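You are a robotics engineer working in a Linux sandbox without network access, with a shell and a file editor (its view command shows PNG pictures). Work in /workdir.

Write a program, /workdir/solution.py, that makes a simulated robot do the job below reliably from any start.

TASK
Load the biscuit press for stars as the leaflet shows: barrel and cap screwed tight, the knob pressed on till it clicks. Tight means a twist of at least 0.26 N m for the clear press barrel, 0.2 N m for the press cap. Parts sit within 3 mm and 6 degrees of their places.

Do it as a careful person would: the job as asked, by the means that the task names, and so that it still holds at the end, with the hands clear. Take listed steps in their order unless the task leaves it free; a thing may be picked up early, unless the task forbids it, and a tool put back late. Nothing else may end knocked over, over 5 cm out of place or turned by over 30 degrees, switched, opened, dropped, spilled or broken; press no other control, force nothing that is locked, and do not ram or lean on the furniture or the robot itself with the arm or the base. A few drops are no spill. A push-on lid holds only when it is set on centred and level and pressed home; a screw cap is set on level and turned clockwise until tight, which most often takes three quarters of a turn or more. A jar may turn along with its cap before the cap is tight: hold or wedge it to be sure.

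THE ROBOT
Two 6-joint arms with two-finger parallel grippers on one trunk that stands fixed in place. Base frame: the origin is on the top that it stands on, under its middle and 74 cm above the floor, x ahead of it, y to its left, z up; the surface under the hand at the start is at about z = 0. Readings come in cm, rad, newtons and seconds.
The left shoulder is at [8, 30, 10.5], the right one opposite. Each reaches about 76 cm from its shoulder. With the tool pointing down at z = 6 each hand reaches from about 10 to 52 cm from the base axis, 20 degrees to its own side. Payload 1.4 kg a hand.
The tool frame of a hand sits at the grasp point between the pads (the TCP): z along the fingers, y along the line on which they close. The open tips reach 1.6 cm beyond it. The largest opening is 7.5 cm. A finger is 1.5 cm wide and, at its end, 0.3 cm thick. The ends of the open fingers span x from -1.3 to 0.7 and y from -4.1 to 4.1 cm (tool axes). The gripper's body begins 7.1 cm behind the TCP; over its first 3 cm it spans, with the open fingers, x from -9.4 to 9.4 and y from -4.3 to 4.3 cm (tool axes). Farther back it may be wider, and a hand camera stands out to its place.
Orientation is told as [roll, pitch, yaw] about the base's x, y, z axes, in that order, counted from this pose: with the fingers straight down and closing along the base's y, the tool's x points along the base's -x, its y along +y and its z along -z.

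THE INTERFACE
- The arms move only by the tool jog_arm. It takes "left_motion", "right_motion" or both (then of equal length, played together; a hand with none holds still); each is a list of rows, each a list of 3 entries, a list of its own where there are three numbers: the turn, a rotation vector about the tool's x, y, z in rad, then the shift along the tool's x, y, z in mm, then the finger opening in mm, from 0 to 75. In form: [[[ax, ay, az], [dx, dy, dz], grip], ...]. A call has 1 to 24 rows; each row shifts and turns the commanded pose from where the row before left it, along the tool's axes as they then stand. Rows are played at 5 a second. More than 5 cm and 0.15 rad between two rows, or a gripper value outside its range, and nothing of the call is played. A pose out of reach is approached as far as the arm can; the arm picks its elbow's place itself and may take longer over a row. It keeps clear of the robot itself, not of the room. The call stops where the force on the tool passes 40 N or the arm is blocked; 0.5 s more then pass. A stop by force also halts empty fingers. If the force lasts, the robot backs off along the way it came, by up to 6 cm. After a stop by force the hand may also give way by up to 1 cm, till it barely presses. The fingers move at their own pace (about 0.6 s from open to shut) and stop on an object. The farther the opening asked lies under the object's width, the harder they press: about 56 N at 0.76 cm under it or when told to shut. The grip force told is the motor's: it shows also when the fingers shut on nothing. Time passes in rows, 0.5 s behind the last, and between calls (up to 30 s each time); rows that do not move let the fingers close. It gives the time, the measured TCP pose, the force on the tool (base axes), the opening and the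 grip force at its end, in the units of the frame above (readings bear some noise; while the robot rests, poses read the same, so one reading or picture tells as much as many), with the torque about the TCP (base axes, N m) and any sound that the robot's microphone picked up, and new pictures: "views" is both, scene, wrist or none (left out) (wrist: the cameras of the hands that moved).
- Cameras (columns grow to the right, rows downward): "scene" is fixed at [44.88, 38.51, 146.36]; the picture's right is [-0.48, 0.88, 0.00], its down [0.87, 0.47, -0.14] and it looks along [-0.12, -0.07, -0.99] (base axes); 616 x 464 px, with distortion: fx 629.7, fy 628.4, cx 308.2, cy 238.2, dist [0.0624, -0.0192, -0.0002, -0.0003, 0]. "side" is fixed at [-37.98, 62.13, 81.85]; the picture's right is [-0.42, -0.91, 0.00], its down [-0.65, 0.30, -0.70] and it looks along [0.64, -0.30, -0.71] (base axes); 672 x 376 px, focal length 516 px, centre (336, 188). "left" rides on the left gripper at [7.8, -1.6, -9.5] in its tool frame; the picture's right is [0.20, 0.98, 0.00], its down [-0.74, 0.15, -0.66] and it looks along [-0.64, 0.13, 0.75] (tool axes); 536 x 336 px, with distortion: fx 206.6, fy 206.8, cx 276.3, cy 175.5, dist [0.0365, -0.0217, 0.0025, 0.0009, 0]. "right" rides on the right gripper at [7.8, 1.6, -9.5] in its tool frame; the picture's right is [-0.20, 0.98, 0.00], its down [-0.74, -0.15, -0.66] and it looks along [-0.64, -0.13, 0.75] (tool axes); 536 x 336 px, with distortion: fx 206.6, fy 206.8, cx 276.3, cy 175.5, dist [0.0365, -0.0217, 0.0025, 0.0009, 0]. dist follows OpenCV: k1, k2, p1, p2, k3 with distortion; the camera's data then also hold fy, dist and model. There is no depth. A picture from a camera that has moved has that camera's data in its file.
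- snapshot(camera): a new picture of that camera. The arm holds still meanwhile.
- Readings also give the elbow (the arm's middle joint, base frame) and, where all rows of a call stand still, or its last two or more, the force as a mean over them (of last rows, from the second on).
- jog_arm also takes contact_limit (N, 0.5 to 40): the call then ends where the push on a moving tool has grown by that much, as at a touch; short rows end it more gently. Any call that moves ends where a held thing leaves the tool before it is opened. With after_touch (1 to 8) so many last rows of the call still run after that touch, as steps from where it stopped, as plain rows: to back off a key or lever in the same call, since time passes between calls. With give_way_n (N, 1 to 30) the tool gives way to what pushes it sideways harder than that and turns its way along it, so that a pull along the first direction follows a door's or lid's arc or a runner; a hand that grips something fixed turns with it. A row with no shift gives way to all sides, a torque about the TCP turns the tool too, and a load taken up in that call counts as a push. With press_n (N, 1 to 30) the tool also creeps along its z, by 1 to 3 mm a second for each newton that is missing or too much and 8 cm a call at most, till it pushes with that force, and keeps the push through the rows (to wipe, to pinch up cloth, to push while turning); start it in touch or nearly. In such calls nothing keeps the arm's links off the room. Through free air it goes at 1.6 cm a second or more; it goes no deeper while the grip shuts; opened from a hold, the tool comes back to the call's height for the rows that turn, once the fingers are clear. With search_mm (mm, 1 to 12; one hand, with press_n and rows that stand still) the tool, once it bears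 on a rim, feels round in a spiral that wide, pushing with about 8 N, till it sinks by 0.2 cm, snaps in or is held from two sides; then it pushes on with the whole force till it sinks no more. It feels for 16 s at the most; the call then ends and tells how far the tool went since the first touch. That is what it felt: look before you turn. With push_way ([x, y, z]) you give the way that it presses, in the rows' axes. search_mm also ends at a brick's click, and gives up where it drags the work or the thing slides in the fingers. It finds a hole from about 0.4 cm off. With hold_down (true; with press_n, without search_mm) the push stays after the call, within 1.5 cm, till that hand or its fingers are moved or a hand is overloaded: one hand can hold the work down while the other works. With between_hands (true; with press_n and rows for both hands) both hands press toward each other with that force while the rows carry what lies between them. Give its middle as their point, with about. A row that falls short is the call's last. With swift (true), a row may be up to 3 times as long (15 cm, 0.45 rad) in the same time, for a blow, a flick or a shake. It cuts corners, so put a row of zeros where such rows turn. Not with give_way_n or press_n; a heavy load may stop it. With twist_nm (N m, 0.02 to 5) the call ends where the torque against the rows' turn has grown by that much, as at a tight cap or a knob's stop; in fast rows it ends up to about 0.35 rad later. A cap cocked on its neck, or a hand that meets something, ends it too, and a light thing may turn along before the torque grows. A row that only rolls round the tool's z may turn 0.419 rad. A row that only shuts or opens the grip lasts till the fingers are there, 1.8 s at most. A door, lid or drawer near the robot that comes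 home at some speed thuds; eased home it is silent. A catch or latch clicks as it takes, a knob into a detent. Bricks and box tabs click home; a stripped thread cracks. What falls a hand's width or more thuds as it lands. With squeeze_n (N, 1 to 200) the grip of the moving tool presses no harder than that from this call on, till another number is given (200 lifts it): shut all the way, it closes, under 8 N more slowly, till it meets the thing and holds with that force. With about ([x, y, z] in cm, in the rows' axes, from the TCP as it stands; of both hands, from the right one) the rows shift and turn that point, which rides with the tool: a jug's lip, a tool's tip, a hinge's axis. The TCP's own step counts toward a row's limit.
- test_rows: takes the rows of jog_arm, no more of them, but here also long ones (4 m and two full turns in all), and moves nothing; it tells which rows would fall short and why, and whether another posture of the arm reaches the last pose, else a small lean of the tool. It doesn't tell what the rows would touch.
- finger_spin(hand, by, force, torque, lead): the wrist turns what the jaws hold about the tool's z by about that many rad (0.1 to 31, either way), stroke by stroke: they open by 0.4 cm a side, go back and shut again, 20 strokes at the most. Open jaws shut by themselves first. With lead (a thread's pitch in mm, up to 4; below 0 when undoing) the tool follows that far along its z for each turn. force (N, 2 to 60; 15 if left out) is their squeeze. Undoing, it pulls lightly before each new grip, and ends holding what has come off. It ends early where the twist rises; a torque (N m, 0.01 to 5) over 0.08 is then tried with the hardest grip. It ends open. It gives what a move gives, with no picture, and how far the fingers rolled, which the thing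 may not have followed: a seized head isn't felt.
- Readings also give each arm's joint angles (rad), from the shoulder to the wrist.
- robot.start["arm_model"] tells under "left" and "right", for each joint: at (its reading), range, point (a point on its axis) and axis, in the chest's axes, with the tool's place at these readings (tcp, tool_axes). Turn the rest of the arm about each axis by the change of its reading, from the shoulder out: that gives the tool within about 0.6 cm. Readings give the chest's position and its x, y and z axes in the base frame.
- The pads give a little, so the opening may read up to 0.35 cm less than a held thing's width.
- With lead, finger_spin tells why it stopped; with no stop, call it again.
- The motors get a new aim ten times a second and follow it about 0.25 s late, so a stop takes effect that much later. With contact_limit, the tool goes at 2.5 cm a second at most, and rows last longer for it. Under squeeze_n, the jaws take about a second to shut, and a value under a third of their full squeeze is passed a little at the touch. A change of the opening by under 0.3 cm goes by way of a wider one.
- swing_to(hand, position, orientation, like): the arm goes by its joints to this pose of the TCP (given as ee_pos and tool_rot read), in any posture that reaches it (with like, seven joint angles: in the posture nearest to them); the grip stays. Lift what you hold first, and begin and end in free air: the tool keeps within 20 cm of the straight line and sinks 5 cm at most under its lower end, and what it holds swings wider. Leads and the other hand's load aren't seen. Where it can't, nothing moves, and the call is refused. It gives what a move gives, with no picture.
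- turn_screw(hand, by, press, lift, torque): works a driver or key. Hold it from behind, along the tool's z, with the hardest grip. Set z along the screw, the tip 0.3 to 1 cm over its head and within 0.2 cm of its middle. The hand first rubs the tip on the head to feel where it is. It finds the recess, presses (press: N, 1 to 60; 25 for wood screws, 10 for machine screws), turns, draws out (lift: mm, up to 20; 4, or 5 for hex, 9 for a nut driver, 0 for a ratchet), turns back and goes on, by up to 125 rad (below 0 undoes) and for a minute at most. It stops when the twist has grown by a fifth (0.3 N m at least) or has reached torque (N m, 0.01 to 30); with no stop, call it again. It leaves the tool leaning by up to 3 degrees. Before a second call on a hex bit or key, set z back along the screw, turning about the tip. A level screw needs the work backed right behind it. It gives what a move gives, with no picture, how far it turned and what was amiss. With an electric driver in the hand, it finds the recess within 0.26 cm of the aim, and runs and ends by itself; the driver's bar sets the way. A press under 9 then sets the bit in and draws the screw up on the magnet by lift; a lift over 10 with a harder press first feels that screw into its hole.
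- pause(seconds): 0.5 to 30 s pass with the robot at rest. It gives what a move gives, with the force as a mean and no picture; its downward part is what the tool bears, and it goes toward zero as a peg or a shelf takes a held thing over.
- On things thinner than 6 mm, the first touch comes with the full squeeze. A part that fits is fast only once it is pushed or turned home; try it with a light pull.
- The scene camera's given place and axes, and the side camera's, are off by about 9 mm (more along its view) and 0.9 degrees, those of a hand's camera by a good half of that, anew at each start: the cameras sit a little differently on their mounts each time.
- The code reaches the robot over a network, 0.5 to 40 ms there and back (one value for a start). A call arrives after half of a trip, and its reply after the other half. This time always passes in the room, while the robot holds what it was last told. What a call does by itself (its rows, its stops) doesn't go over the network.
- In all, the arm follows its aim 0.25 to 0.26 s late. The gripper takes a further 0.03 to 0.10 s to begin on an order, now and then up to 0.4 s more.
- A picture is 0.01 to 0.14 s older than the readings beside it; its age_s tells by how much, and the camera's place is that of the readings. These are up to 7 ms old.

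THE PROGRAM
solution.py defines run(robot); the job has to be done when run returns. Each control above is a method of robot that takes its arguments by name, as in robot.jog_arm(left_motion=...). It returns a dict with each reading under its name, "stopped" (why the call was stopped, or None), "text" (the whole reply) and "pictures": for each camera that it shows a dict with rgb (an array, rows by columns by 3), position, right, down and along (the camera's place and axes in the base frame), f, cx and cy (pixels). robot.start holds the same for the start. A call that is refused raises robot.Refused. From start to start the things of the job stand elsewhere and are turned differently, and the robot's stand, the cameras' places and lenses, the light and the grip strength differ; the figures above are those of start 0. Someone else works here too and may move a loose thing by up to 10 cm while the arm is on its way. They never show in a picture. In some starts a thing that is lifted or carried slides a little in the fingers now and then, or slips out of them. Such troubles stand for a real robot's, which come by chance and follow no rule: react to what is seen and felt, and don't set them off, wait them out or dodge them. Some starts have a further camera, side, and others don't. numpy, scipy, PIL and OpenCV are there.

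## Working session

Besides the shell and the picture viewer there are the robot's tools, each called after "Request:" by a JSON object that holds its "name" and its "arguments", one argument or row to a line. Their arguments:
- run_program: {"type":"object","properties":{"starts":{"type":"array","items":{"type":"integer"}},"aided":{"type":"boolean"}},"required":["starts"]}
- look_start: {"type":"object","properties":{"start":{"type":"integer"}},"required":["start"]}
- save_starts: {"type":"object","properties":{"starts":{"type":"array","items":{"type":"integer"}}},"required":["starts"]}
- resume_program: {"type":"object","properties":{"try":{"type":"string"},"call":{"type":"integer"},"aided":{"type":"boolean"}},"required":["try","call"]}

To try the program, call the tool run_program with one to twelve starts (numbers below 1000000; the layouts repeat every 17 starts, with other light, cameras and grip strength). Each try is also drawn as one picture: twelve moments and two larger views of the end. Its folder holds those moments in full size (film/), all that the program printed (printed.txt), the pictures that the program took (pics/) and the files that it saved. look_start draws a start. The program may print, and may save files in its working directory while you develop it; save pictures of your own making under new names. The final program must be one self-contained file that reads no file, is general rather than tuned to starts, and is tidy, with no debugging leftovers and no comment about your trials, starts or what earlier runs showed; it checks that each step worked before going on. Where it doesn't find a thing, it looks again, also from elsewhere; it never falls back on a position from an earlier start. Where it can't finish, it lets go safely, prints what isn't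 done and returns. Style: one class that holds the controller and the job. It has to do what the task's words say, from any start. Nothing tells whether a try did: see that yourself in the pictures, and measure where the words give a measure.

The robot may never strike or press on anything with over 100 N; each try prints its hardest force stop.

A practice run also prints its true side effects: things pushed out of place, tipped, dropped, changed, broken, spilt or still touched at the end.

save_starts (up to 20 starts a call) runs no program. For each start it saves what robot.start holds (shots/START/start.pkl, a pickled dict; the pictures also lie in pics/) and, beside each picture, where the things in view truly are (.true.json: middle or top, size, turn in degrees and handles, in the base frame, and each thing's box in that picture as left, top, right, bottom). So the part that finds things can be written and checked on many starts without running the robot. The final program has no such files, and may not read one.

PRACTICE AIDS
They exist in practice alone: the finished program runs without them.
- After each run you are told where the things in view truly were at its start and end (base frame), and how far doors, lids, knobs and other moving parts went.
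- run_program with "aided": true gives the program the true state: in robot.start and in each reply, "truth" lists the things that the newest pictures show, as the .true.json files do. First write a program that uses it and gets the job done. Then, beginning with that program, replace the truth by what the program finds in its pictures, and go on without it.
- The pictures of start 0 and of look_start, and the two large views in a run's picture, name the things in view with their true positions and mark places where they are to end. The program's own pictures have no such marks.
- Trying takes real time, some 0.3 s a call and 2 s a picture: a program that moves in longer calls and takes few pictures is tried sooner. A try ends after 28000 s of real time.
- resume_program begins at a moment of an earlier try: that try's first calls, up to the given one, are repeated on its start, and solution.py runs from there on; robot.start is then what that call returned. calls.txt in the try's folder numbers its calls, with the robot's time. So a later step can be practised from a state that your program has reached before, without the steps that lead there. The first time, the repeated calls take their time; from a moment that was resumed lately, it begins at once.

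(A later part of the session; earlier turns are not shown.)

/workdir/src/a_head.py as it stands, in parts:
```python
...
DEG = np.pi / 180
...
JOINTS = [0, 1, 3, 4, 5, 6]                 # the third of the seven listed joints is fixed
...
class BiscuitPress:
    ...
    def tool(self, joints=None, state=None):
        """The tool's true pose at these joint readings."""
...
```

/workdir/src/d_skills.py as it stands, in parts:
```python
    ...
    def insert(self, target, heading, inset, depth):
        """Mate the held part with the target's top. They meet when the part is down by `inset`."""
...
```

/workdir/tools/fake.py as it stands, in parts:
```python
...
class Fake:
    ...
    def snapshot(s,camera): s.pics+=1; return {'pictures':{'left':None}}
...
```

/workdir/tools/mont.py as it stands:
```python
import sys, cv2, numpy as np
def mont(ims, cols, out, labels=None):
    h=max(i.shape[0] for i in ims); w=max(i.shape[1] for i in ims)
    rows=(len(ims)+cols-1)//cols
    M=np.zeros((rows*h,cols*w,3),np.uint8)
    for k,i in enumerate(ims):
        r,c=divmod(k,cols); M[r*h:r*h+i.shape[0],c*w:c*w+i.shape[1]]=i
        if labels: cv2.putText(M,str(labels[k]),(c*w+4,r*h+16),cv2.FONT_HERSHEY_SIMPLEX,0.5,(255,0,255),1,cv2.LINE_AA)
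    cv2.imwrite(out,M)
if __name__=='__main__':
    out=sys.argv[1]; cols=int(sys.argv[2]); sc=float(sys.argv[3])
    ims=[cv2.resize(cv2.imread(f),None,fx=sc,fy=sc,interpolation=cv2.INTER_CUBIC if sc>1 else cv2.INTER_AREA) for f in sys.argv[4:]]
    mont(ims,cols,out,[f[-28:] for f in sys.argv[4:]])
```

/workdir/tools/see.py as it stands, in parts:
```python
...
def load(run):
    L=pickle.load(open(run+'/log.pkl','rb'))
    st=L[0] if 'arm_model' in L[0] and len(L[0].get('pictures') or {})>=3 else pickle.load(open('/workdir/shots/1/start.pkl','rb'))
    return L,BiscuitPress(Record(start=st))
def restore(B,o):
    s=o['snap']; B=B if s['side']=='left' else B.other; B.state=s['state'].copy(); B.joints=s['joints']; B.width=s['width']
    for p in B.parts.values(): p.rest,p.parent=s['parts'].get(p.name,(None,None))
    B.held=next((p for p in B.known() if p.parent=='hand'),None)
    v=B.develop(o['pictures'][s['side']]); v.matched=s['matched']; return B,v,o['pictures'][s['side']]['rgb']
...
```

Request:
{"name": "run_program", "arguments": {
  "starts": [2,4,8,1,3,5],
  "aided": true
}}

```text
start 2: the program ran to its end; ended at 1000 s after 594 calls; force stops 0; side effects: none; picture: runs/024_start2/film.png
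truly, at the start (base frame, cm): press foot middle [34.9, 27.2, 1.6], turned 87.0 degrees; star disc middle [50.5, 20.2, 2.0], turned 177.0 degrees; sealing ring middle [51.2, 35.0, 2.0], turned 177.0 degrees; roll of chilled dough middle [67.6, 6.9, 4.5], turned 87.0 degrees; plunger middle [16.2, 17.6, 5.0], turned 37.0 degrees; brass stop sleeve middle [26.8, 31.3, 1.1], turned 95.0 degrees; clear press barrel middle [31.7, 16.3, 5.5], turned -22.0 degrees; press cap middle [20.6, 38.2, 1.4], turned 57.0 degrees; palm knob middle [26.0, 8.0, 1.7], turned -10.0 degrees; clover disc middle [50.8, 27.6, 2.0], turned 177.0 degrees; disc rest middle [50.7, 23.9, 0.9], turned 87.0 degrees; leaflet middle [33.2, -10.0, 13.3], turned -170.0 degrees; ribbon disc middle [50.2, 12.8, 2.0], turned 177.0 degrees; dough dish middle [63.0, 15.5, 0.5], turned -180.0 degrees
truly, at the end (base frame, cm): press foot middle [26.7, 19.7, 1.6], turned -55.0 degrees; sealing ring middle [26.8, 19.7, 2.2], turned -42.0 degrees; roll of chilled dough middle [26.7, 19.8, 6.5], turned -91.0 degrees; plunger middle [26.7, 19.8, 15.9], turned -157.0 degrees; brass stop sleeve middle [26.8, 31.3, 1.1], turned 95.0 degrees; clear press barrel middle [26.7, 19.7, 7.9], turned -140.0 degrees; press cap middle [26.7, 19.7, 13.6], turned 165.0 degrees; palm knob middle [26.0, 8.0, 1.7], turned -10.0 degrees; ribbon disc middle [50.2, 12.8, 2.0], turned 177.0 degrees; leaflet middle [33.2, -10.0, 13.3], turned -170.0 degrees; clover disc middle [50.8, 27.6, 2.0], turned 177.0 degrees; disc rest middle [50.7, 23.9, 0.9], turned 87.0 degrees
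Stopped because the cap is not tight. Not done: cap, sleeve, knob.

start 4: the program ran to its end; ended at 1108 s after 664 calls; force stops 0; side effects: none; picture: runs/024_start4/film.png
truly, at the start (base frame, cm): press foot middle [20.4, 35.2, 1.6], turned 88.0 degrees; star disc middle [51.9, 19.1, 2.0], turned 176.0 degrees; sealing ring middle [53.0, 33.9, 2.0], turned 176.0 degrees; roll of chilled dough middle [41.5, 16.5, 4.5], turned -117.0 degrees; plunger middle [42.2, 24.7, 5.0], turned 39.0 degrees; brass stop sleeve middle [32.8, 6.6, 1.1], turned 170.0 degrees; clear press barrel middle [27.0, 13.2, 5.5], turned 164.0 degrees; press cap middle [26.8, 24.5, 1.4], turned 2.0 degrees; palm knob middle [11.4, 11.5, 1.7], turned 38.0 degrees; clover disc middle [52.5, 26.5, 2.0], turned 176.0 degrees; disc rest middle [52.2, 22.8, 0.9], turned 86.0 degrees; leaflet middle [32.9, -9.0, 13.3], turned 177.0 degrees; ribbon disc middle [51.4, 11.8, 2.0], turned 176.0 degrees; dough dish middle [63.0, 15.5, 0.5], turned -180.0 degrees
truly, at the end (base frame, cm): press foot middle [28.0, 18.7, 1.6], turned -175.0 degrees; star disc middle [28.0, 18.6, 1.8], turned -118.0 degrees; sealing ring middle [28.0, 18.6, 2.2], turned 93.0 degrees; roll of chilled dough middle [28.0, 18.7, 6.5], turned 21.0 degrees; plunger middle [28.0, 18.7, 15.9], turned 164.0 degrees; brass stop sleeve middle [32.8, 6.6, 1.1], turned 170.0 degrees; clear press barrel middle [28.0, 18.7, 7.9], turned -27.0 degrees; press cap middle [28.0, 18.7, 13.6], turned 119.0 degrees; palm knob middle [11.4, 11.5, 1.7], turned 38.0 degrees; leaflet middle [32.9, -9.0, 13.3], turned 177.0 degrees; ribbon disc middle [51.4, 11.8, 2.0], turned 176.0 degrees; clover disc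 middle [52.5, 26.5, 2.0], turned 176.0 degrees; disc rest middle [52.2, 22.8, 0.9], turned 86.0 degrees; dough dish middle [63.0, 15.5, 0.5], turned -180.0 degrees
Stopped because the cap is not tight. Not done: cap, sleeve, knob.

start 8: the program ran to its end; ended at 905 s after 525 calls; force stops 0; side effects: none; picture: runs/024_start8/film.png
truly, at the start (base frame, cm): press foot middle [30.6, 37.3, 1.6], turned -10.0 degrees; star disc middle [52.2, 16.1, 2.0], turned -179.0 degrees; sealing ring middle [52.0, 30.9, 2.0], turned -179.0 degrees; roll of chilled dough middle [42.0, 27.5, 4.5], turned 69.0 degrees; plunger middle [33.6, 15.5, 5.0], turned -92.0 degrees; brass stop sleeve middle [38.0, 33.5, 1.1], turned -52.0 degrees; clear press barrel middle [23.1, 24.0, 5.5], turned -167.0 degrees; press cap middle [33.7, 24.1, 1.4], turned -173.0 degrees; palm knob middle [22.2, 34.0, 1.7], turned -81.0 degrees; clover disc middle [52.1, 23.5, 2.0], turned -179.0 degrees; disc rest middle [52.1, 19.8, 0.9], turned 91.0 degrees; leaflet middle [43.0, -10.6, 13.3], turned 167.0 degrees; ribbon disc middle [52.3, 8.7, 2.0], turned -179.0 degrees; dough dish middle [63.0, 15.5, 0.5], turned -180.0 degrees
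truly, at the end (base frame, cm): press foot middle [27.4, 19.4, 1.6], turned -149.0 degrees; star disc middle [27.3, 19.3, 1.8], turned 162.0 degrees; sealing ring middle [27.3, 19.3, 2.2], turned 8.0 degrees; roll of chilled dough middle [27.3, 19.4, 6.5], turned -75.0 degrees; plunger middle [27.3, 19.4, 15.9], turned 150.0 degrees; brass stop sleeve middle [38.0, 33.5, 1.1], turned -52.0 degrees; clear press barrel middle [27.4, 19.4, 7.9], turned 37.0 degrees; press cap middle [27.4, 19.4, 13.6], turned 93.0 degrees; palm knob middle [22.2, 34.0, 1.7], turned -81.0 degrees; clover disc middle [52.0, 23.5, 2.0], turned -179.0 degrees; disc rest middle [52.1, 19.8, 0.9], turned 91.0 degrees; ribbon disc middle [52.2, 8.7, 2.0], turned -179.0 degrees; leaflet middle [43.0, -10.6, 13.3], turned 167.0 degrees; dough dish middle [63.0, 15.5, 0.5], turned -180.0 degrees
Stopped because the cap is not tight. Not done: cap, sleeve, knob.

start 1: the program ran to its end; ended at 1110 s after 670 calls; force stops 0; side effects: none; picture: runs/024_start1/film.png
truly, at the start (base frame, cm): press foot middle [36.0, 27.3, 1.6], turned -130.0 degrees; star disc middle [50.0, 19.6, 2.0], turned 178.0 degrees; sealing ring middle [50.5, 34.3, 2.0], turned 178.0 degrees; roll of chilled dough middle [66.8, 1.9, 4.5], turned -164.0 degrees; plunger middle [24.8, 30.7, 5.0], turned -170.0 degrees; brass stop sleeve middle [33.3, 35.7, 1.1], turned -46.0 degrees; clear press barrel middle [21.7, 22.5, 5.5], turned -151.0 degrees; press cap middle [33.5, 8.9, 1.4], turned 53.0 degrees; palm knob middle [12.4, 18.6, 1.7], turned -52.0 degrees; clover disc middle [50.3, 26.9, 2.0], turned 178.0 degrees; disc rest middle [50.2, 23.3, 0.9], turned 88.0 degrees; leaflet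 middle [39.8, -13.1, 13.3], turned -168.0 degrees; ribbon disc middle [49.8, 12.2, 2.0], turned 178.0 degrees; dough dish middle [63.0, 15.5, 0.5], turned -180.0 degrees
truly, at the end (base frame, cm): press foot middle [27.1, 19.6, 1.6], turned 76.0 degrees; star disc middle [27.0, 19.7, 1.8], turned 114.0 degrees; sealing ring middle [27.1, 19.7, 2.2], turned 8.0 degrees; roll of chilled dough middle [27.0, 19.7, 6.5], turned 87.0 degrees; plunger middle [27.0, 19.7, 15.9], turned 63.0 degrees; brass stop sleeve middle [33.3, 35.7, 1.1], turned -46.0 degrees; clear press barrel middle [27.1, 19.6, 7.9], turned 92.0 degrees; press cap middle [27.1, 19.6, 13.6], turned -24.0 degrees; palm knob middle [12.4, 18.6, 1.7], turned -52.0 degrees; ribbon disc middle [49.8, 12.2, 2.0], turned 179.0 degrees; clover disc middle [50.0, 27.0, 2.0], turned 179.0 degrees; disc rest middle [49.8, 23.4, 0.9], turned 90.0 degrees; leaflet middle [39.8, -13.1, 13.3], turned -168.0 degrees; dough dish middle [63.0, 15.5, 0.5], turned -180.0 degrees
Stopped because the cap is not tight. Not done: cap, sleeve, knob.

start 3: the program ran to its end; ended at 65 s after 21 calls; force stops 1, the hardest at 40 N; side effects: none; picture: runs/024_start3/film.png
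truly, at the start (base frame, cm): press foot middle [30.0, 12.9, 1.6], turned -160.0 degrees; star disc middle [50.6, 18.0, 2.0], turned 175.0 degrees; sealing ring middle [51.9, 32.7, 2.0], turned 175.0 degrees; roll of chilled dough middle [60.0, 32.7, 4.5], turned 75.0 degrees; plunger middle [18.0, 36.5, 5.0], turned 176.0 degrees; brass stop sleeve middle [15.1, 22.8, 1.1], turned -166.0 degrees; clear press barrel middle [35.5, 30.4, 5.5], turned -6.0 degrees; press cap middle [7.6, 16.1, 1.4], turned 8.0 degrees; palm knob middle [21.6, 28.2, 1.7], turned -177.0 degrees; clover disc middle [51.2, 25.4, 2.0], turned 175.0 degrees; disc rest middle [50.9, 21.7, 0.9], turned 85.0 degrees; leaflet middle [44.6, -9.7, 13.3], turned -170.0 degrees; ribbon disc middle [49.9, 10.6, 2.0], turned 175.0 degrees; dough dish middle [63.0, 15.5, 0.5], turned -180.0 degrees
truly, at the end (base frame, cm): press foot middle [30.0, 12.9, 1.6], turned -160.0 degrees; star disc middle [50.6, 18.0, 2.0], turned 175.0 degrees; sealing ring middle [51.9, 32.7, 2.0], turned 175.0 degrees; roll of chilled dough middle [60.0, 32.7, 4.5], turned 75.0 degrees; plunger middle [18.0, 36.5, 5.0], turned 176.0 degrees; brass stop sleeve middle [15.1, 22.8, 1.1], turned -166.0 degrees; clear press barrel middle [35.5, 30.4, 5.5], turned -6.0 degrees; press cap middle [7.6, 16.1, 1.4], turned 8.0 degrees; palm knob middle [21.6, 28.2, 1.7], turned -177.0 degrees; leaflet middle [44.6, -9.7, 13.3], turned -170.0 degrees; copper kettle middle [-23.0, 6.5, 4.5], turned -165.0 degrees; ribbon disc middle [49.9, 10.6, 2.0], turned 175.0 degrees; disc rest middle [50.9, 21.7, 0.9], turned 85.0 degrees; clover disc middle [51.2, 25.4, 2.0], turned 175.0 degrees
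Stopped because the right arm was held up. Not done: foot, star disc, ring, barrel, dough, plunger, cap, sleeve, knob.

start 5: the program ran to its end; ended at 1020 s after 609 calls; force stops 0; side effects: none; picture: runs/024_start5/film.png
truly, at the start (base frame, cm): press foot middle [29.1, 37.6, 1.6], turned -19.0 degrees; star disc middle [46.4, 20.7, 2.0], turned 179.0 degrees; sealing ring middle [46.5, 35.5, 2.0], turned 179.0 degrees; roll of chilled dough middle [36.1, 19.5, 4.5], turned -67.0 degrees; plunger middle [18.9, 38.1, 5.0], turned 103.0 degrees; brass stop sleeve middle [18.8, 2.3, 1.1], turned 173.0 degrees; clear press barrel middle [33.2, 27.1, 5.5], turned 100.0 degrees; press cap middle [6.1, 12.2, 1.4], turned 85.0 degrees; palm knob middle [26.3, 27.6, 1.7], turned -11.0 degrees; clover disc middle [46.4, 28.1, 2.0], turned 179.0 degrees; disc rest middle [46.4, 24.4, 0.9], turned 89.0 degrees; ribbon disc middle [46.3, 13.3, 2.0], turned 179.0 degrees; leaflet middle [45.1, -7.1, 13.3], turned -175.0 degrees; dough dish middle [63.0, 15.5, 0.5], turned -180.0 degrees
truly, at the end (base frame, cm): press foot middle [26.6, 14.9, 1.6], turned 42.0 degrees; star disc middle [26.6, 14.9, 1.8], turned -20.0 degrees; sealing ring middle [26.6, 14.9, 2.2], turned -112.0 degrees; roll of chilled dough middle [26.5, 15.0, 6.5], turned -74.0 degrees; plunger middle [26.6, 14.9, 15.9], turned -1.0 degrees; brass stop sleeve middle [18.8, 2.3, 1.1], turned 173.0 degrees; clear press barrel middle [26.6, 14.9, 7.9], turned -128.0 degrees; press cap middle [26.6, 14.9, 13.6], turned -145.0 degrees; palm knob middle [26.3, 27.6, 1.7], turned -11.0 degrees; ribbon disc middle [46.3, 13.3, 2.0], turned 180.0 degrees; leaflet middle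 [45.1, -7.1, 13.3], turned -175.0 degrees; disc rest middle [46.3, 24.4, 0.9], turned 90.0 degrees; clover disc middle [46.3, 28.1, 2.0], turned 180.0 degrees; dough dish middle [63.0, 15.5, 0.5], turned -180.0 degrees
Stopped because the cap is not tight. Not done: cap, sleeve, knob.
```

```bash
cd /workdir; sed -n '/== dough/,$p' runs/024_start2/dev.txt | grep -v turned | cut -c1-200 | head -48; grep -h "twists\|FAILED\|JUMP\|NOT SEEN\|test_rows" runs/024_start{4,8,1,5}/dev.txt | cut -c1-150; tail -3 runs/024_start3/dev.txt | cut -c1-300
```

```text
== dough after call 171 t=305.1
[181] picked F=[-2 0 -1] w=3.67 | doug [67.2 7.1 5.7] t2 d[-0.13 -0.26 0.14] t0.8 ev0.71 | foot [29.3 18.4 1.6] t0 d[0.04 -0.09 -0.00] t0.0
[185] put F=[-1 0 2] w=3.67
[193] picked F=[0 0 -2] w=3.74 | doug [36.9 31.3 6.6] t1 d[0.18 -0.16 -0.09] t0.8 ev0.85 | foot [29.3 18.4 1.6] t0 d[0.04 -0.10 -0.00] t0.0
[195] aside F=[1 0 0] w=3.74 | doug [31.8 17.3 20.2] t1 d[0.02 -0.08 0.05] t0.4 ev0.75 | foot [29.3 18.4 1.6] t0 d[-0.00 -0.12 -0.00] t0.0
[207] lined F=[-1 0 -2] w=3.74 | doug [29.1 18.5 18.0] t0 d[0.05 -0.10 0.05] t1.2 ev0.69 | foot [29.3 18.4 1.6] t0 d[-0.01 -0.09 0.00] t0.0
[209] down 1.07 F=[1 0 -1] w=3.74 | doug [29.2 18.4 16.9] t1 d[-0.03 -0.08 -0.01] t0.4 ev0.62 | foot [29.3 18.4 1.6] t0 d[-0.01 -0.09 0.00] t0.0
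[210] in F=[0 -1 -2] w=3.74 | doug [29.2 18.4 11.6] t1 d[-0.00 -0.01 0.02] t0.5 ev0.63 | foot [29.3 18.4 1.6] t0 d[0.01 -0.08 -0.00] t0.0 ev0.66
[212] left F=[-1 1 -1] w=5.33 | doug [29.3 18.5 6.5] t0 d[-0.07 -0.16 -0.00] t0.0 | foot [29.2 18.4 1.6] t0 d[0.03 -0.06 -0.00] t0.0
== plunger after call 212 t=356.4
[219] picked F=[1 0 -1] w=0.89 | plun [16.2 17.6 5.5] t0 d[-0.55 -0.01 1.49] t7.2 ev0.36 | foot [29.2 18.4 1.6] t0 d[0.15 -0.10 -0.00] t0.0 ev0.63
[221] aside F=[-0 0 -1] w=0.89 | plun [32.3 16.8 19.6] t7 d[-0.60 0.23 1.32] t0.4 ev0.24 | foot [29.2 18.4 1.6] t0 d[0.15 -0.10 -0.00] t0.0
[221] NOT SEEN plunger {'ribbon disc': (0.703910615305092), 'clover disc': (0.5699615224869241), 'plunger': (0.23660037425433963)} F=[-0 0 -1] w=0.89 | plun [32.3 16.8 19.6] t7 d[-0.60 0.23 1.32] t0.4
[233] lined F=[0 0 -1] w=0.89 | plun [29.1 18.5 18.5] t2 d[0.02 -0.01 0.29] t1.2 ev0.59 | foot [29.2 18.4 1.6] t0 d[0.09 -0.02 -0.00] t0.0
[235] down 1.03 F=[1 0 1] w=0.89 | plun [29.2 18.4 17.0] t1 d[0.04 0.03 0.35] t0.2 ev0.42 | foot [29.2 18.4 1.6] t0 d[0.08 -0.01 -0.00] t0.0
[236] in F=[1 -0 2] w=0.89 | plun [29.1 18.5 16.0] t1 d[0.06 -0.03 0.28] t0.2 ev0.47 | foot [29.2 18.4 1.6] t0 d[0.07 -0.00 -0.00] t0.0
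[238] left F=[-1 0 -1] w=2.5 | plun [29.2 18.4 15.9] t0 d[0.09 0.01 0.07] t0.3 ev0.34 | foot [29.2 18.4 1.6] t0 d[0.01 0.02 -0.00] t0.0
== cap after call 238 t=384.4
[247] picked F=[0 -1 -1] w=5.75 | cap [20.4 38.2 3.9] t0 d[0.17 -0.05 0.05] t0.5 ev0.79 | foot [29.2 18.4 1.6] t0 d[0.01 0.02 -0.00] t0.0
[249] aside F=[-1 0 0] w=5.75 | cap [31.9 17.6 24.8] t1 d[0.02 -0.08 0.03] t0.4 ev0.72 | foot [29.2 18.4 1.6] t0 d[-0.08 0.01 -0.00] t0.0
[267] lined F=[0 -1 -0] w=5.75 | cap [29.2 18.5 21.2] t2 d[-0.02 -0.07 0.09] t2.0 ev0.68 | foot [29.2 18.4 1.6] t0 d[-0.00 -0.03 -0.00] t0.0
[269] down 2.51 F=[1 0 1] w=5.75 | cap [29.1 18.6 19.7] t1 d[0.05 -0.09 0.03] t0.4 ev0.63 | foot [29.2 18.4 1.6] t0 d[0.01 -0.03 -0.00] t0.0
[278] lined F=[1 -0 -0] w=5.75 | cap [29.1 18.4 15.1] t1 d[0.07 -0.00 0.06] t1.5 ev0.56 | foot [29.2 18.4 1.6] t0 d[0.07 -0.05 -0.01] t0.0 ev0.61
[280] down 0.51 F=[-1 -0 6] w=5.75 | cap [29.1 18.4 14.2] t0 d[0.11 -0.03 0.11] t0.4 ev0.59 | foot [29.1 18.4 1.6] t0 d[0.16 -0.05 -0.01] t0.0 ev0.67
== cap_on after call 280 t=427.3
== cap_screwed after call 340 t=545.4
[343] lifted F=[-1 0 -5] w=5.8 | cap [29.3 18.4 15.4] t2 d[0.12 -0.09 0.13] t1.7 ev0.33 | foot [29.1 18.6 3.4] t2 d[0.02 -0.10 0.08] t1.7 ev0.56
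[344] there F=[1 1 -4] w=5.8 | foot [28.1 18.9 21.2] t23 d[0.03 -0.02 0.08] t23.1 ev0.56
[349] holding F=[-0 0 -0] w=5.84 R
[350] twists [] F=[0 -0 -4] w=5.8
[353] twisted F=[0 -0 -4] w=5.8 | foot [28.1 18.9 21.3] t23 d[0.00 -0.00 0.09] t23.2 ev0.53
[357] put F=[-2 -0 5] w=5.8
[359] FAILED the cap is not tight F=[-0 0 -1] w=7.42 | foot [26.9 19.2 1.6] t0 d[0.15 -0.01 -0.00] t0.0 ev0.49
[361] find foot 0.25 [28.43 16.04  3.63] [26.9, 19.2, 1.6]
[365] find foot 0.52 [26.98 19.13  1.6 ] [26.9, 19.2, 1.6]
== cap_on after call 376 t=608.8
== cap_screwed after call 389 t=631.2
[392] lifted F=[-1 1 -4] w=5.82 | cap [25.6 19.4 15.2] t2 d[0.06 0.03 0.10] t2.1 ev0.60 | foot [25.2 19.6 3.2] t2 d[0.04 0.01 0.05] t2.1 ev0.61
[393] there F=[0 -0 -4] w=5.82 | foot [27.7 18.6 21.4] t23 d[0.13 -0.03 0.05] t23.1 ev0.51
[398] holding F=[-1 -2 -0] w=5.82 R
[399] twists [] F=[-0 -0 -4] w=5.82
[402] twisted F=[-0 -0 -4] w=5.82 | foot [27.7 18.6 21.4] t23 d[0.06 -0.00 0.10] t22.9 ev0.51
[406] put F=[-2 2 5] w=5.82
[408] FAILED the cap is not tight F=[-1 -1 -1] w=7.42 | foot [26.9 19.4 1.6] t0 d[0.05 -0.09 0.00] t0.0 ev0.49
[410] find foot 0.24 [22.96 21.29  3.63] [26.9, 19.4, 1.6]
[414] find foot 0.51 [26.95 19.26  1.59] [26.9, 19.4, 1.6]
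== cap_on after call 422 t=692.4
== cap_screwed after call 435 t=714.3
[207] twists [] F=[0 1 -2] w=5.0
[216] FAILED the barrel is not tight F=[-1 1 -1] w=6.64 | foot [23.1 12.1 1.6] t0 d[0.04 0.05 0.00] t0.0 ev0.62
[252] twists [0.14 0.31 0.37 0.44 0.52 0.69] F=[1 -2 -1] w=5.06
[431] twists [] F=[1 1 -4] w=5.78
[440] FAILED the cap is not tight F=[-1 0 -0] w=7.37 | foot [28.2 19.1 1.6] t0 d[0.01 -0.00 -0.00] t0.0
[472] twists [] F=[-1 -0 -3] w=5.8
[481] FAILED the cap is not tight F=[-0 0 0] w=7.4 | foot [27.9 19.0 1.6] t0 d[-0.01 0.05 -0.00] t0.0
[517] twists [] F=[0 -0 -4] w=5.82
[526] FAILED the cap is not tight F=[-2 0 -2] w=7.47 | foot [27.8 18.9 1.6] t0 d[-0.03 0.01 -0.00] t0.0
[560] twists [] F=[0 0 -6] w=5.82
[569] FAILED the cap is not tight F=[-0 1 -0] w=7.42 | foot [27.3 18.8 1.6] t0 d[0.03 -0.02 -0.00] t0.0
[607] twists [] F=[1 -0 -4] w=5.8
[616] FAILED the cap is not tight F=[-2 0 -0] w=7.42 | foot [27.8 18.6 1.6] t0 d[-0.01 0.04 -0.00] t0.0
[653] twists [] F=[0 0 -3] w=5.85
[662] FAILED the cap is not tight F=[-1 0 -1] w=7.43 | foot [28.0 18.7 1.6] t0 d[-0.01 -0.02 -0.00] t0.0
[170] twists [0.16 0.33 0.3  0.42 0.45 0.55 0.67] F=[3 -4 -2] w=5.08
[226] NOT SEEN cap {'sleeve': (0.7909312758474114), 'clover disc': (0.6580710875738169), 'cap': (0.0)} F=[0 -0 1] w=7.5 | foot [20.5 12.8 1.6] t0 d[-0
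[227] NOT SEEN cap {'sleeve': (0.7989944280169382), 'clover disc': (0.6404602381936085), 'cap': (0.0)} F=[0 -0 1] w=7.5 | foot [20.5 12.8 1.6] t0 d[-0
[227] FAILED the cap is not where it was F=[0 -0 1] w=7.5 | foot [20.5 12.8 1.6] t0 d[-0.07 -0.10 0.01] t0.0
[334] twists [] F=[-0 0 -5] w=5.8
[343] FAILED the cap is not tight F=[-2 1 -1] w=7.36 | foot [27.5 19.5 1.6] t0 d[0.05 -0.12 -0.00] t0.0
[379] twists [] F=[1 -0 -3] w=5.81
[388] FAILED the cap is not tight F=[-0 -0 -1] w=7.39 | foot [27.3 19.5 1.6] t0 d[0.05 -0.06 -0.00] t0.0
[425] twists [0.16 0.16 0.23] F=[-0 -1 -3] w=5.84
[434] FAILED the cap is not tight F=[-1 -0 -0] w=7.46 | foot [27.1 19.3 1.6] t0 d[0.01 -0.07 -0.00] t0.0
[473] twists [-0.01  0.16  0.22] F=[0 -1 -4] w=5.82
[482] FAILED the cap is not tight F=[0 0 -2] w=7.45 | foot [27.4 19.3 1.6] t0 d[-0.02 -0.07 -0.00] t0.0
[514] twists [] F=[1 0 -4] w=5.83
[523] FAILED the cap is not tight F=[-1 -0 -1] w=7.44 | foot [27.4 19.4 1.6] t0 d[0.02 -0.14 -0.00] t0.0
[42] JUMP ring 0.00 0.52 F=[-4 1 -1] w=4.84 | star [50.1 19.6 4.7] t1 d[0.34 -0.07 0.01] t0.3 ev0.73 | foot [22.3 10.4 1.6] t0 d[0.18 -0.22 -0.00] t0.
[78] FAILED the ring does not lie flat in the foot F=[1 -0 0] w=6.43 | foot [22.3 10.4 1.6] t0 d[0.19 -0.21 -0.01] t0.0 ev0.75
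[185] twists [0.31 0.34 0.45 0.52 0.58 0.59] F=[1 -0 0] w=5.02
[196] NOT SEEN dough {'dough': (0.15237042397432504)} F=[-3 2 1] w=6.48 ['the left upper arm leant on something, up to 17 N'] | foot [28.4 18.5 1.6] t
[197] FAILED the dough has been moved F=[-3 2 1] w=6.48 ['the left upper arm leant on something, up to 17 N'] | foot [28.4 18.5 1.6] t0 d[0.23 -0.10 -
[199] JUMP dough 0.48 0.84 F=[2 -1 0] w=7.49 ['the left upper arm leant on something, up to 28 N'] | foot [28.4 18.5 1.6] t0 d[0.23 -0.10 -0.00] t0.0
[226] NOT SEEN dough {'dough': (0.0)} F=[-1 1 -1] w=6.5 ['hardest press of base, trunk or arm so far: 52 N'] | foot [28.5 18.5 1.6] t0 d[0.14 -0.16 -0
[227] NOT SEEN dough {'dough': (0.06308933172207865)} F=[-1 1 -1] w=6.5 ['hardest press of base, trunk or arm so far: 52 N'] | foot [28.5 18.5 1.6] t0
[227] FAILED the dough is not where it was F=[-1 1 -1] w=6.5 ['hardest press of base, trunk or arm so far: 52 N'] | foot [28.5 18.5 1.6] t0 d[0.14 -0.
   test_rows: left hand would fall short: row 1, 2, 3, 4, 5, 6, 7 (row 1: joint 3 at its end (1 is at the shoulder); short by 12.7 cm and 0.297 rad; a
[232] FAILED the arm was held up (out of reach) F=[1 -0 2] w=7.49 ['hardest press of base, trunk or arm so far: 52 N'] | foot [28.5 18.5 1.6] t0 d[0.1
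[237] FAILED the arm was held up (stopped in row 12 (left hand): the arm was blocked; the commanded pose is now the measured one) F=[-0 0 -1] w=7.49 [
[291] FAILED the plunger slipped out of the fingers F=[1 0 2] w=0.0 ['hardest press of base, trunk or arm so far: 52 N', 'stopped in row 3 (left hand)
[319] NOT SEEN plunger {'cap': (0.7594369659680795), 'sleeve': (0.7388548817818898), 'ribbon disc': (0.6641643854435408), 'clover disc': (0.4642089724
[335] NOT SEEN plunger {'cap': (0.7372969745680712), 'clover disc': (0.6056602749541191), 'barrel': (0.5039573001264132), 'ribbon disc': (0.3600205278
[455] twists [] F=[1 -1 -4] w=5.83 ['hardest press of base, trunk or arm so far: 52 N']
[464] FAILED the cap is not tight F=[-1 -0 -2] w=7.43 ['hardest press of base, trunk or arm so far: 52 N'] | foot [27.5 19.3 1.6] t0 d[0.26 -0.18 -0.0
[496] twists [] F=[1 -1 -4] w=5.85 ['hardest press of base, trunk or arm so far: 52 N']
[505] FAILED the cap is not tight F=[-0 1 -1] w=7.44 ['hardest press of base, trunk or arm so far: 52 N'] | foot [27.3 19.5 1.6] t0 d[0.27 -0.10 0.00]
[545] twists [0.2  0.26 0.26 0.31 0.28 0.32] F=[1 -0 -2] w=5.84 ['hardest press of base, trunk or arm so far: 52 N']
[554] FAILED the cap is not tight F=[-1 -1 0] w=7.47 ['hardest press of base, trunk or arm so far: 52 N'] | foot [27.3 19.5 1.6] t0 d[0.26 -0.14 0.00]
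[582] FAILED the foot slipped out of the fingers F=[-0 0 -0] w=2.2 ['hardest press of base, trunk or arm so far: 52 N'] | foot [27.2 19.9 1.7] t1 d[0.
[616] twists [] F=[-0 -1 -5] w=5.85 ['hardest press of base, trunk or arm so far: 52 N']
[625] FAILED the cap is not tight F=[1 -1 0] w=7.47 ['hardest press of base, trunk or arm so far: 52 N'] | foot [27.1 19.6 1.6] t0 d[0.22 -0.12 0.00] 
[659] twists [] F=[-0 -1 -4] w=5.84 ['hardest press of base, trunk or arm so far: 52 N']
[668] FAILED the cap is not tight F=[-1 0 -1] w=7.41 ['hardest press of base, trunk or arm so far: 52 N'] | foot [27.1 19.6 1.6] t0 d[0.21 -0.13 0.00]
[175] twists [0.3  0.28 0.46 0.42 0.5  0.55 0.51] F=[1 0 0] w=5.08
[184] FAILED the barrel is not tight F=[-0 1 -1] w=6.66 | foot [24.2 13.7 1.6] t0 d[0.06 -0.08 -0.00] t0.0 ev0.66
[216] twists [0.27 0.57 0.66] F=[1 -0 -1] w=5.03
[376] twists [] F=[-0 -0 -5] w=5.82
[385] FAILED the cap is not tight F=[-0 -1 -1] w=7.46 | foot [26.9 14.6 1.6] t0 d[0.15 -0.13 -0.00] t0.0 ev0.51
[419] twists [] F=[0 -1 -3] w=5.85
[428] FAILED the cap is not tight F=[-1 0 -1] w=7.44 | foot [27.0 14.9 1.6] t0 d[0.16 -0.16 -0.00] t0.0 ev0.44
[463] twists [] F=[1 0 -4] w=5.76
[472] FAILED the cap is not tight F=[-0 -0 -1] w=7.34 | foot [26.8 14.8 1.6] t0 d[0.13 -0.13 -0.00] t0.0 ev0.49
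[508] twists [] F=[0 0 -5] w=5.86
[517] FAILED the cap is not tight F=[-2 1 -2] w=7.45 | foot [26.8 14.8 1.6] t0 d[0.10 -0.16 -0.00] t0.0 ev0.45
[554] twists [] F=[1 -1 -4] w=5.76
[563] FAILED the cap is not tight F=[-1 0 -0] w=7.35 | foot [26.8 15.0 1.6] t0 d[0.12 -0.18 -0.00] t0.0 ev0.43
[598] twists [] F=[0 0 -3] w=5.86
[607] FAILED the cap is not tight F=[-0 1 -0] w=7.44 | foot [26.6 14.9 1.6] t0 d[0.17 -0.14 -0.00] t0.0 ev0.48
[16] find barrel 0.53 [35.54 30.35  5.51] [35.5, 30.4, 5.5]
[16] find sleeve 0.74 [15.41 22.32  1.08] [15.1, 22.8, 1.1]
[16] find plunger 0.51 [18.03 36.09  4.93] [18.0, 36.5, 5.0]
```

```bash
cd /workdir; cat > tools/q.py <<'EOT'
# q.py RUN a b : joints and poses of calls a..b
import sys; sys.path.insert(0,'/workdir/tools')
from see import *
np.set_printoptions(precision=2,suppress=True,linewidth=220)
L,B=load(sys.argv[1])
for i in range(int(sys.argv[2]),min(len(L),int(sys.argv[3])+1)):
    o=L[i]
    if o['call']!='jog_arm': print(i,o['call']); continue
    side='left' if 'left_motion' in o['kw'] else 'right'; A=B if side=='left' else B.other
    if 'snap' in o: restore(B,o)
    q=np.array(o[side+'_joint angles'])[JOINTS]; T=A.tool(q)
    ex=[l[:110] for l in o['text'].split('\n') if not l.startswith(('left','right','chest','time_s','pictures','truth','stops so far','hardest press'))]
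    print(i,side[0],q,T[:3,3].round(1),'t%.0f'%(np.arccos(-T[2,2])/DEG),'w',o[side+'_grip_width'],'n',len(o['kw'][side+'_motion']),'F',np.round(o[side+'_ft_force']),'P' if o.get('pictures') else '',ex or '')
EOT
python3 tools/q.py runs/024_start2 343 351; python3 tools/q.py runs/024_start5 160 176 | sed -n '1,3p;14,17p'; python3 tools/q.py runs/024_start3 19 23; python3 tools/q.py runs/024_start1 193 240
```

```text
343 l [ 0.4  -0.03  1.69  1.43  1.25 -1.24] [29.5 18.7 16.2] t18 w 5.8 n 4 F [-1.  0. -5.] P 
344 l [ 0.16 -0.36  1.32  1.55  1.32  0.04] [24.4 22.6 32.9] t40 w 5.8 n 13 F [ 1.  1. -4.] P 
345 r [ 1.22 -0.13  1.91  0.12  1.64 -0.36] [24.4 10.9 25.2] t69 w 7.5 n 18 F [-0. -0.  0.] P 
346 r [ 1.22 -0.07  1.9   0.06  1.64 -0.37] [25.1 12.5 24.1] t70 w 7.5 n 3 F [-0. -1. -0.] P 
347 r [ 1.21  0.04  1.83  0.02  1.64 -0.36] [26.2 15.  23.1] t70 w 7.5 n 3 F [-0. -2. -1.] P 
348 r [ 1.2   0.18  1.72 -0.02  1.62 -0.38] [27.8 18.4 21.8] t70 w 7.5 n 3 F [-2. -2. -1.]  
349 r [ 1.2   0.18  1.72 -0.02  1.62 -0.38] [27.9 18.5 22. ] t70 w 5.84 n 1 F [-0.  0. -0.]  
350 l [ 0.16 -0.37  1.32  1.55  1.32  0.04] [24.4 22.6 33. ] t40 w 5.8 n 1 F [ 0. -0. -4.]  
351 r [ 1.2   0.18  1.72 -0.02  1.62 -0.38] [27.9 18.4 21.9] t70 w 7.46 n 1 F [-1. -1.  0.]  
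160 l [ 0.73 -0.2   1.97  1.15  1.36 -0.69] [23.5 13.4 13. ] t17 w 5.08 n 1 F [ 1. -0.  4.]  
161 l [ 0.72 -0.18  1.87  1.25  1.36 -0.69] [23.8 13.7 14.9] t15 w 5.08 n 4 F [-1.  0. -2.] P 
162 l [ 0.18 -0.36  1.33  1.51  1.31  0.09] [25.1 21.8 32.5] t39 w 5.08 n 11 F [ 0. -0. -2.] P 
173 l [ 0.17 -0.36  1.33  1.51  1.26 -0.06] [25.2 21.8 32.5] t40 w 5.08 n 1 F [ 1. -1. -1.]  
174 l [ 0.16 -0.36  1.33  1.51  1.25 -0.09] [25.2 21.9 32.5] t40 w 5.08 n 1 F [ 2. -1. -0.]  
175 l [ 0.16 -0.36  1.33  1.51  1.24 -0.12] [25.2 21.9 32.5] t41 w 5.08 n 1 F [1. 0. 0.]  
176 r [ 1.2   0.14  1.7   0.01  1.64 -0.33] [28.8 17.9 23.6] t70 w 7.47 n 1 F [-0. -1. -1.]  
19 snapshot
20 l [ 1.57 -0.5   2.05  1.48  1.61 -1.27] [10.9 14.9 16.2] t7 w 7.48 n 1 F [ 0.  0. -1.]  
21 l [ 1.63 -0.55  1.97  1.51  1.67 -1.21] [12.8 15.5 19. ] t12 w 7.48 n 4 F [-1. -0. -0.] P 
193 l [ 0.48 -0.19  1.97  1.05  1.59  0.07] [28.4 18.2 12.9] t18 w 6.59 n 1 F [ 1. -0.  0.]  
194 l [ 0.48 -0.18  1.86  1.16  1.58  0.07] [28.6 18.7 15.3] t15 w 6.59 n 4 F [-0.  0. -1.] P 
195 test_rows
196 l [0.45 1.07 0.35 0.7  1.63 0.02] [66.6  1.9 15.1] t55 w 6.48 n 12 F [-3.  2.  1.] P ['the left upper arm leant on something, up to 17 N']
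197 snapshot
198 l [0.45 1.04 0.42 0.69 1.62 0.02] [66.2  2.1 14.1] t53 w 7.49 n 1 F [-4.  2. -0.]  ['the left upper arm leant on something, up to 23 N']
199 l [0.45 1.05 0.4  0.71 1.63 0.01] [66.1  2.2 14. ] t53 w 7.49 n 4 F [ 2. -1.  0.] P ['the left upper arm leant on something, up to 28 N']
200 test_rows
201 l [ 0.5  -0.51  1.99  1.19  1.56 -0.04] [23.8 20.9 17.6] t24 w 7.49 n 12 F [ 1. -1.  1.] P 
202 test_rows
203 l [0.65 0.37 1.18 1.41 1.54 0.9 ] [34.2  4.6 17.3] t8 w 7.49 n 8 F [-1.  1. -1.] P 
204 test_rows
205 l [ 1.   -0.24  1.83  1.37  1.55 -0.02] [17.4 13.6 17. ] t7 w 7.49 n 11 F [0. 0. 1.] P 
206 test_rows
207 l [0.87 0.14 1.48 1.34 1.53 0.9 ] [24.2  3.7 17. ] t7 w 7.49 n 9 F [-1.  0. -0.] P 
208 test_rows
209 l [0.23 0.25 1.46 0.83 1.52 0.41] [48.3 17.4 15.9] t31 w 7.49 n 8 F [-1.  0. -0.] P 
210 test_rows
211 l [ 0.08  0.28  1.36  1.19  1.56 -0.53] [43.9 28.9 15.8] t15 w 7.49 n 8 F [0. 0. 0.] P 
212 test_rows
213 l [ 0.76  0.71  0.73  1.23  1.57 -0.52] [44.3 -2.1 15.7] t23 w 7.49 n 9 F [2. 0. 0.] P 
214 test_rows
215 l [ 0.17  0.54  1.06  0.96  1.55 -0.05] [55.3 21.7 15.1] t30 w 7.49 n 9 F [ 2. -1.  1.] P 
216 test_rows
217 l [0.46 1.04 0.45 0.65 1.63 0.01] [66.6  1.7 13.9] t54 w 6.5 n 7 F [-2.  1.  0.] P 
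218 l [0.46 1.03 0.4  0.61 1.63 0.01] [67.7  1.2 16.3] t60 w 6.5 n 6 F [-7.  4.  0.] P ['the left upper arm leant on something, up to 37 N']
219 l [0.46 1.07 0.38 0.71 1.63 0.01] [66.5  1.8 13.2] t53 w 6.5 n 2 F [-9.  4. -4.]  ['the left upper arm leant on something, up to 47 N', 'stopped in row 2 (left hand): the arm was blocked (upper arm on something outside); the commanded pose is now ']
220 l [0.46 1.05 0.38 0.67 1.63 0.01] [67.   1.5 15.1] t56 w 6.5 n 1 F [-8.  4. -1.]  ['the left upper arm leant on something, up to 35 N']
221 l [0.46 1.12 0.32 0.91 1.63 0.01] [63.8  3.1  9.4] t42 w 6.5 n 2 F [-10.   4.  -4.]  ['the left upper arm leant on something, up to 52 N', 'stopped in row 2 (left hand): the arm was blocked (upper arm on something outside); the commanded pose is now ']
222 l [0.46 1.21 0.23 0.81 1.63 0.01] [66.3  1.9  8.6] t48 w 6.5 n 2 F [-1. -0.  1.]  ['the left upper arm leant on something, up to 34 N']
223 l [0.46 1.27 0.16 0.75 1.63 0.01] [67.9  1.1  8.2] t52 w 6.5 n 1 F [-1. -0. -1.]  ['the left upper arm leant on something, up to 20 N']
224 l [0.46 1.26 0.15 0.77 1.63 0.01] [67.6  1.3  8.8] t52 w 6.5 n 1 F [-1.  0. -1.]  ['the left upper arm leant on something, up to 4 N', 'stopped in row 1 (left hand): the arm was blocked; the commanded pose is now the measured one']
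225 l [0.45 1.23 0.12 0.77 1.63 0.01] [67.8  1.3 12.2] t55 w 6.5 n 1 F [ 1. -1.  1.]  ['stopped in row 1 (left hand): the arm was blocked; the commanded pose is now the measured one']
226 l [0.46 1.34 0.09 0.78 1.64 0.01] [67.8  1.5  6.9] t50 w 6.5 n 6 F [-1.  1. -1.] P 
227 snapshot
228 l [0.46 1.32 0.03 0.77 1.64 0.01] [68.3  1.2 10.4] t55 w 7.49 n 1 F [-1.  0.  0.]  
229 l [0.46 1.24 0.09 0.74 1.64 0.01] [68.3  1.2 13.5] t58 w 7.49 n 6 F [1. 0. 0.] P 
230 test_rows
231 l [0.46 1.15 0.04 0.88 1.64 0.  ] [65.7  1.9 18.8] t58 w 7.49 n 13 F [ 1. -0.  2.] P 
232 snapshot
233 l [0.46 1.15 0.04 0.89 1.64 0.  ] [65.6  2.  18.5] t57 w 7.49 n 1 F [-0.  1. -0.]  
234 l [0.46 1.13 0.09 0.87 1.64 0.  ] [65.7  2.1 18.6] t57 w 7.49 n 2 F [-2.  1. -1.] P 
235 test_rows
236 l [ 0.48  0.87  0.02  1.54  1.58 -0.03] [50.5  7.6 25.3] t37 w 7.49 n 12 F [-0.  0. -1.] P ['stopped in row 12 (left hand): the arm was blocked; the commanded pose is now the measured one']
237 snapshot
238 l [ 0.48  0.87  0.02  1.54  1.58 -0.03] [50.5  7.6 25.3] t37 w 7.49 n 1 F [-1.  1. -0.]  
239 l [ 0.48  0.74  0.24  1.43  1.58 -0.03] [50.5  7.6 26.6] t39 w 7.49 n 2 F [-1.  1.  0.] P 
240 test_rows
```

```bash
cd /workdir; ls runs/024_start1/film runs/024_start3/film; sed -n '219,222p' runs/024_start1/calls.txt; python3 tools/q.py runs/024_start3 16 30 | cut -c1-330;  tail -5 runs/024_start3/calls.txt; cat runs/024_start3/printed.txt; python3 tools/see.py runs/024_start1 1.3 2 196,215,217,218
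```

```text
runs/024_start1/film:
00_0s.png
01_67s.png
02_106s.png
03_134s.png
04_190s.png
05_270s.png
06_373s.png
07_515s.png
08_707s.png
09_826s.png
10_969s.png
11_1110s.png

runs/024_start3/film:
00_0s.png
01_7s.png
02_7s.png
03_15s.png
04_15s.png
05_20s.png
06_20s.png
07_26s.png
08_26s.png
09_61s.png
10_61s.png
11_65s.png
219 383.5 s jog_arm
220 384.2 s jog_arm
221 385.4 s jog_arm
222 386.4 s jog_arm
17 61.3 s jog_arm
18 62.8 s jog_arm
19 62.8 s snapshot
20 63.6 s jog_arm
21 64.9 s jog_arm
Stopped because the right arm was held up. Not done: foot, star disc, ring, barrel, dough, plunger, cap, sleeve, knob.Traceback (most recent call last):
  File "/workdir/tools/q.py", line 10, in <module>
    if 'snap' in o: restore(B,o)
                    ~~~~~~~^^^^^
  File "/workdir/tools/see.py", line 13, in restore
    v=B.develop(o['pictures'][s['side']]); v.matched=s['matched']; return B,v,o['pictures'][s['side']]['rgb']
                ~~~~~~~~~~~~~^^^^^^^^^^^
KeyError: 'right'
```

View /workdir/runs/024_start1/film.png

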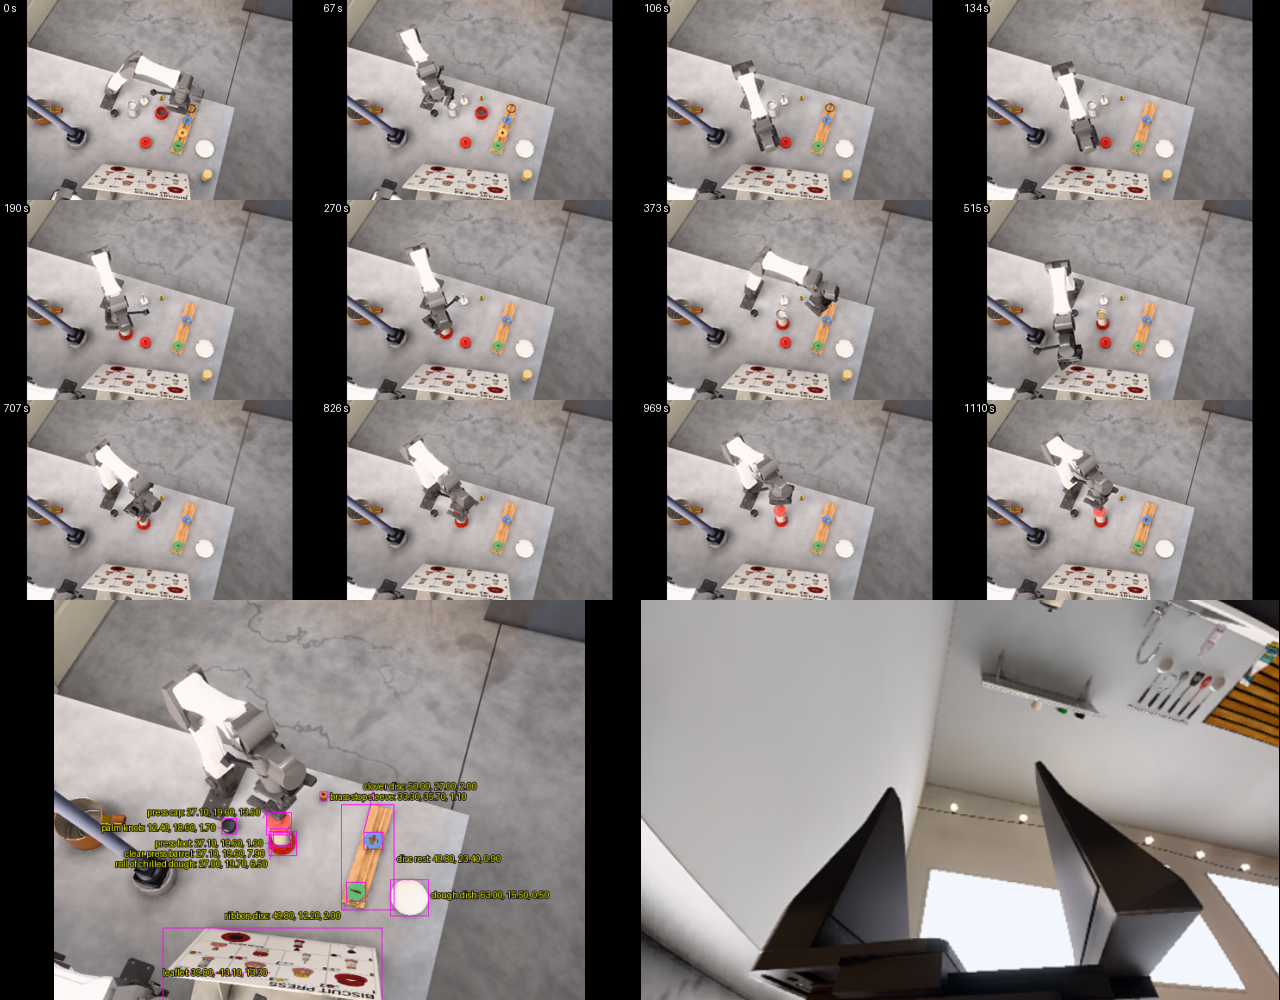

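```bash
cd /workdir; sed -i "s/    if 'snap' in o: restore(B,o)/    if 'snap' in o and o['snap']['side'] in o['pictures']: restore(B,o)/" tools/q.py; python3 tools/q.py runs/024_start3 16 30 | cut -c1-330; python3 - <<'EOT'
import pickle
L=pickle.load(open('runs/024_start1/log.pkl','rb'))
for i in (196,199,217,218,219,221,222,223,226): print(i,L[i]['left_elbow'],L[i]['left_ee_pos'],[ (t['name'][:10],t['centre'],t['tilt']) for t in L[i].get('truth',[]) if t['name'] in('press foot','clear press barrel')])
print(L[219]['text'][:900])
EOT
cat > solution.py <<'EOT'
def run(robot):
    for c in ('scene','side'):
        try: robot.snapshot(camera=c)
        except Exception as e: print(e)
EOT
```

```text
16 l [ 1.57 -0.5   2.05  1.48  1.61 -1.27] [10.9 14.9 16.2] t7 w 7.48 n 10 F [ 1. -1.  1.] P 
17 r [-0.12  0.45  1.27  1.43  1.58  0.  ] [ 39.8 -34.   12.6] t0 w 7.5 n 4 F [ 1. -0.  0.] P 
18 r [-0.13  0.1   1.32  1.39  1.57 -0.  ] [ 37.3 -34.2  22.3] t19 w 7.5 n 8 F [-0.  0. -1.] P ['stopped in row 5 (right hand): the force on the tool passed its limit at 40 N (the readings are from after the']
19 snapshot
20 l [ 1.57 -0.5   2.05  1.48  1.61 -1.27] [10.9 14.9 16.2] t7 w 7.48 n 1 F [ 0.  0. -1.]  
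21 l [ 1.63 -0.55  1.97  1.51  1.67 -1.21] [12.8 15.5 19. ] t12 w 7.48 n 4 F [-1. -0. -0.] P 
196 [28.84, 19.12, 23.36] [66.28, 1.71, 16.72] [('press foot', [28.4, 18.5, 1.6], 0), ('clear pres', [28.4, 18.5, 7.9], 0)]
199 [28.49, 18.93, 23.52] [65.77, 1.99, 15.81] [('press foot', [28.4, 18.5, 1.6], 0), ('clear pres', [28.4, 18.5, 7.9], 0)]
217 [28.17, 19.12, 24.02] [66.21, 1.34, 15.52] [('press foot', [28.4, 18.5, 1.6], 0), ('clear pres', [28.4, 18.5, 7.9], 0)]
218 [28.55, 19.12, 24.56] [67.06, 1.22, 18.34] [('press foot', [28.5, 18.5, 1.6], 0), ('clear pres', [28.5, 18.5, 7.9], 0)]
219 [28.43, 18.85, 22.92] [65.93, 1.72, 15.06] [('press foot', [28.5, 18.5, 1.6], 0), ('clear pres', [28.5, 18.5, 7.9], 0)]
221 [29.26, 18.47, 22.04] [63.28, 2.96, 11.09] [('press foot', [28.5, 18.5, 1.6], 0), ('clear pres', [28.5, 18.5, 7.9], 0)]
222 [29.8, 18.18, 19.91] [65.77, 1.74, 10.45] [('press foot', [28.5, 18.5, 1.6], 0), ('clear pres', [28.5, 18.5, 7.9], 0)]
223 [30.72, 17.97, 18.22] [67.34, 0.99, 10.1] [('press foot', [28.5, 18.5, 1.6], 0), ('clear pres', [28.5, 18.5, 7.9], 0)]
226 [30.75, 17.74, 16.3] [67.36, 1.0, 8.38] [('press foot', [28.5, 18.5, 1.6], 0), ('clear pres', [28.5, 18.5, 7.9], 0)]
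time_s: 383.5
left_ee_pos: [65.93, 1.72, 15.06]
left_tool_rot: [0.047, -0.981, -0.438]
left_ft_force: [-8.8, 4.4, -3.7]
left_wrist_torque: [-0.01, -0.01, 0.02]
left_grip_width: 6.5
left_grasp_force: 0.0
left_joint angles: [0.456, 1.072, 0.0, 0.375, 0.714, 1.632, 0.01]
left_elbow: [28.43, 18.85, 22.92]
right_ee_pos: [49.35, -31.78, 44.85]
right_tool_rot: [-1.66, -1.113, 1.667]
right_ft_force: [0.4, -0.2, 0.2]
right_wrist_torque: [-0.01, 0.0, 0.01]
right_grip_width: 7.5
right_grasp_force: 0.1
right_joint angles: [-0.005, -0.202, 0.0, 1.541, 0.194, 1.55, -0.456]
right_elbow: [2.87, -29.87, 36.41]
left joints allow a turn about the tool's z of: [2.094, -2.094]
the left upper arm leant on something, up to 47 N
chest position: [0.0, 0.01, 10.51]
chest axes: [[1.0, 0.0, 0.0002], [0.0, 1.0, 0.0002], [-0.0002, -0.0002, 1.0]]
hardest press of base, trunk or arm so far: 47 N
stops so far: 1
stopped
```

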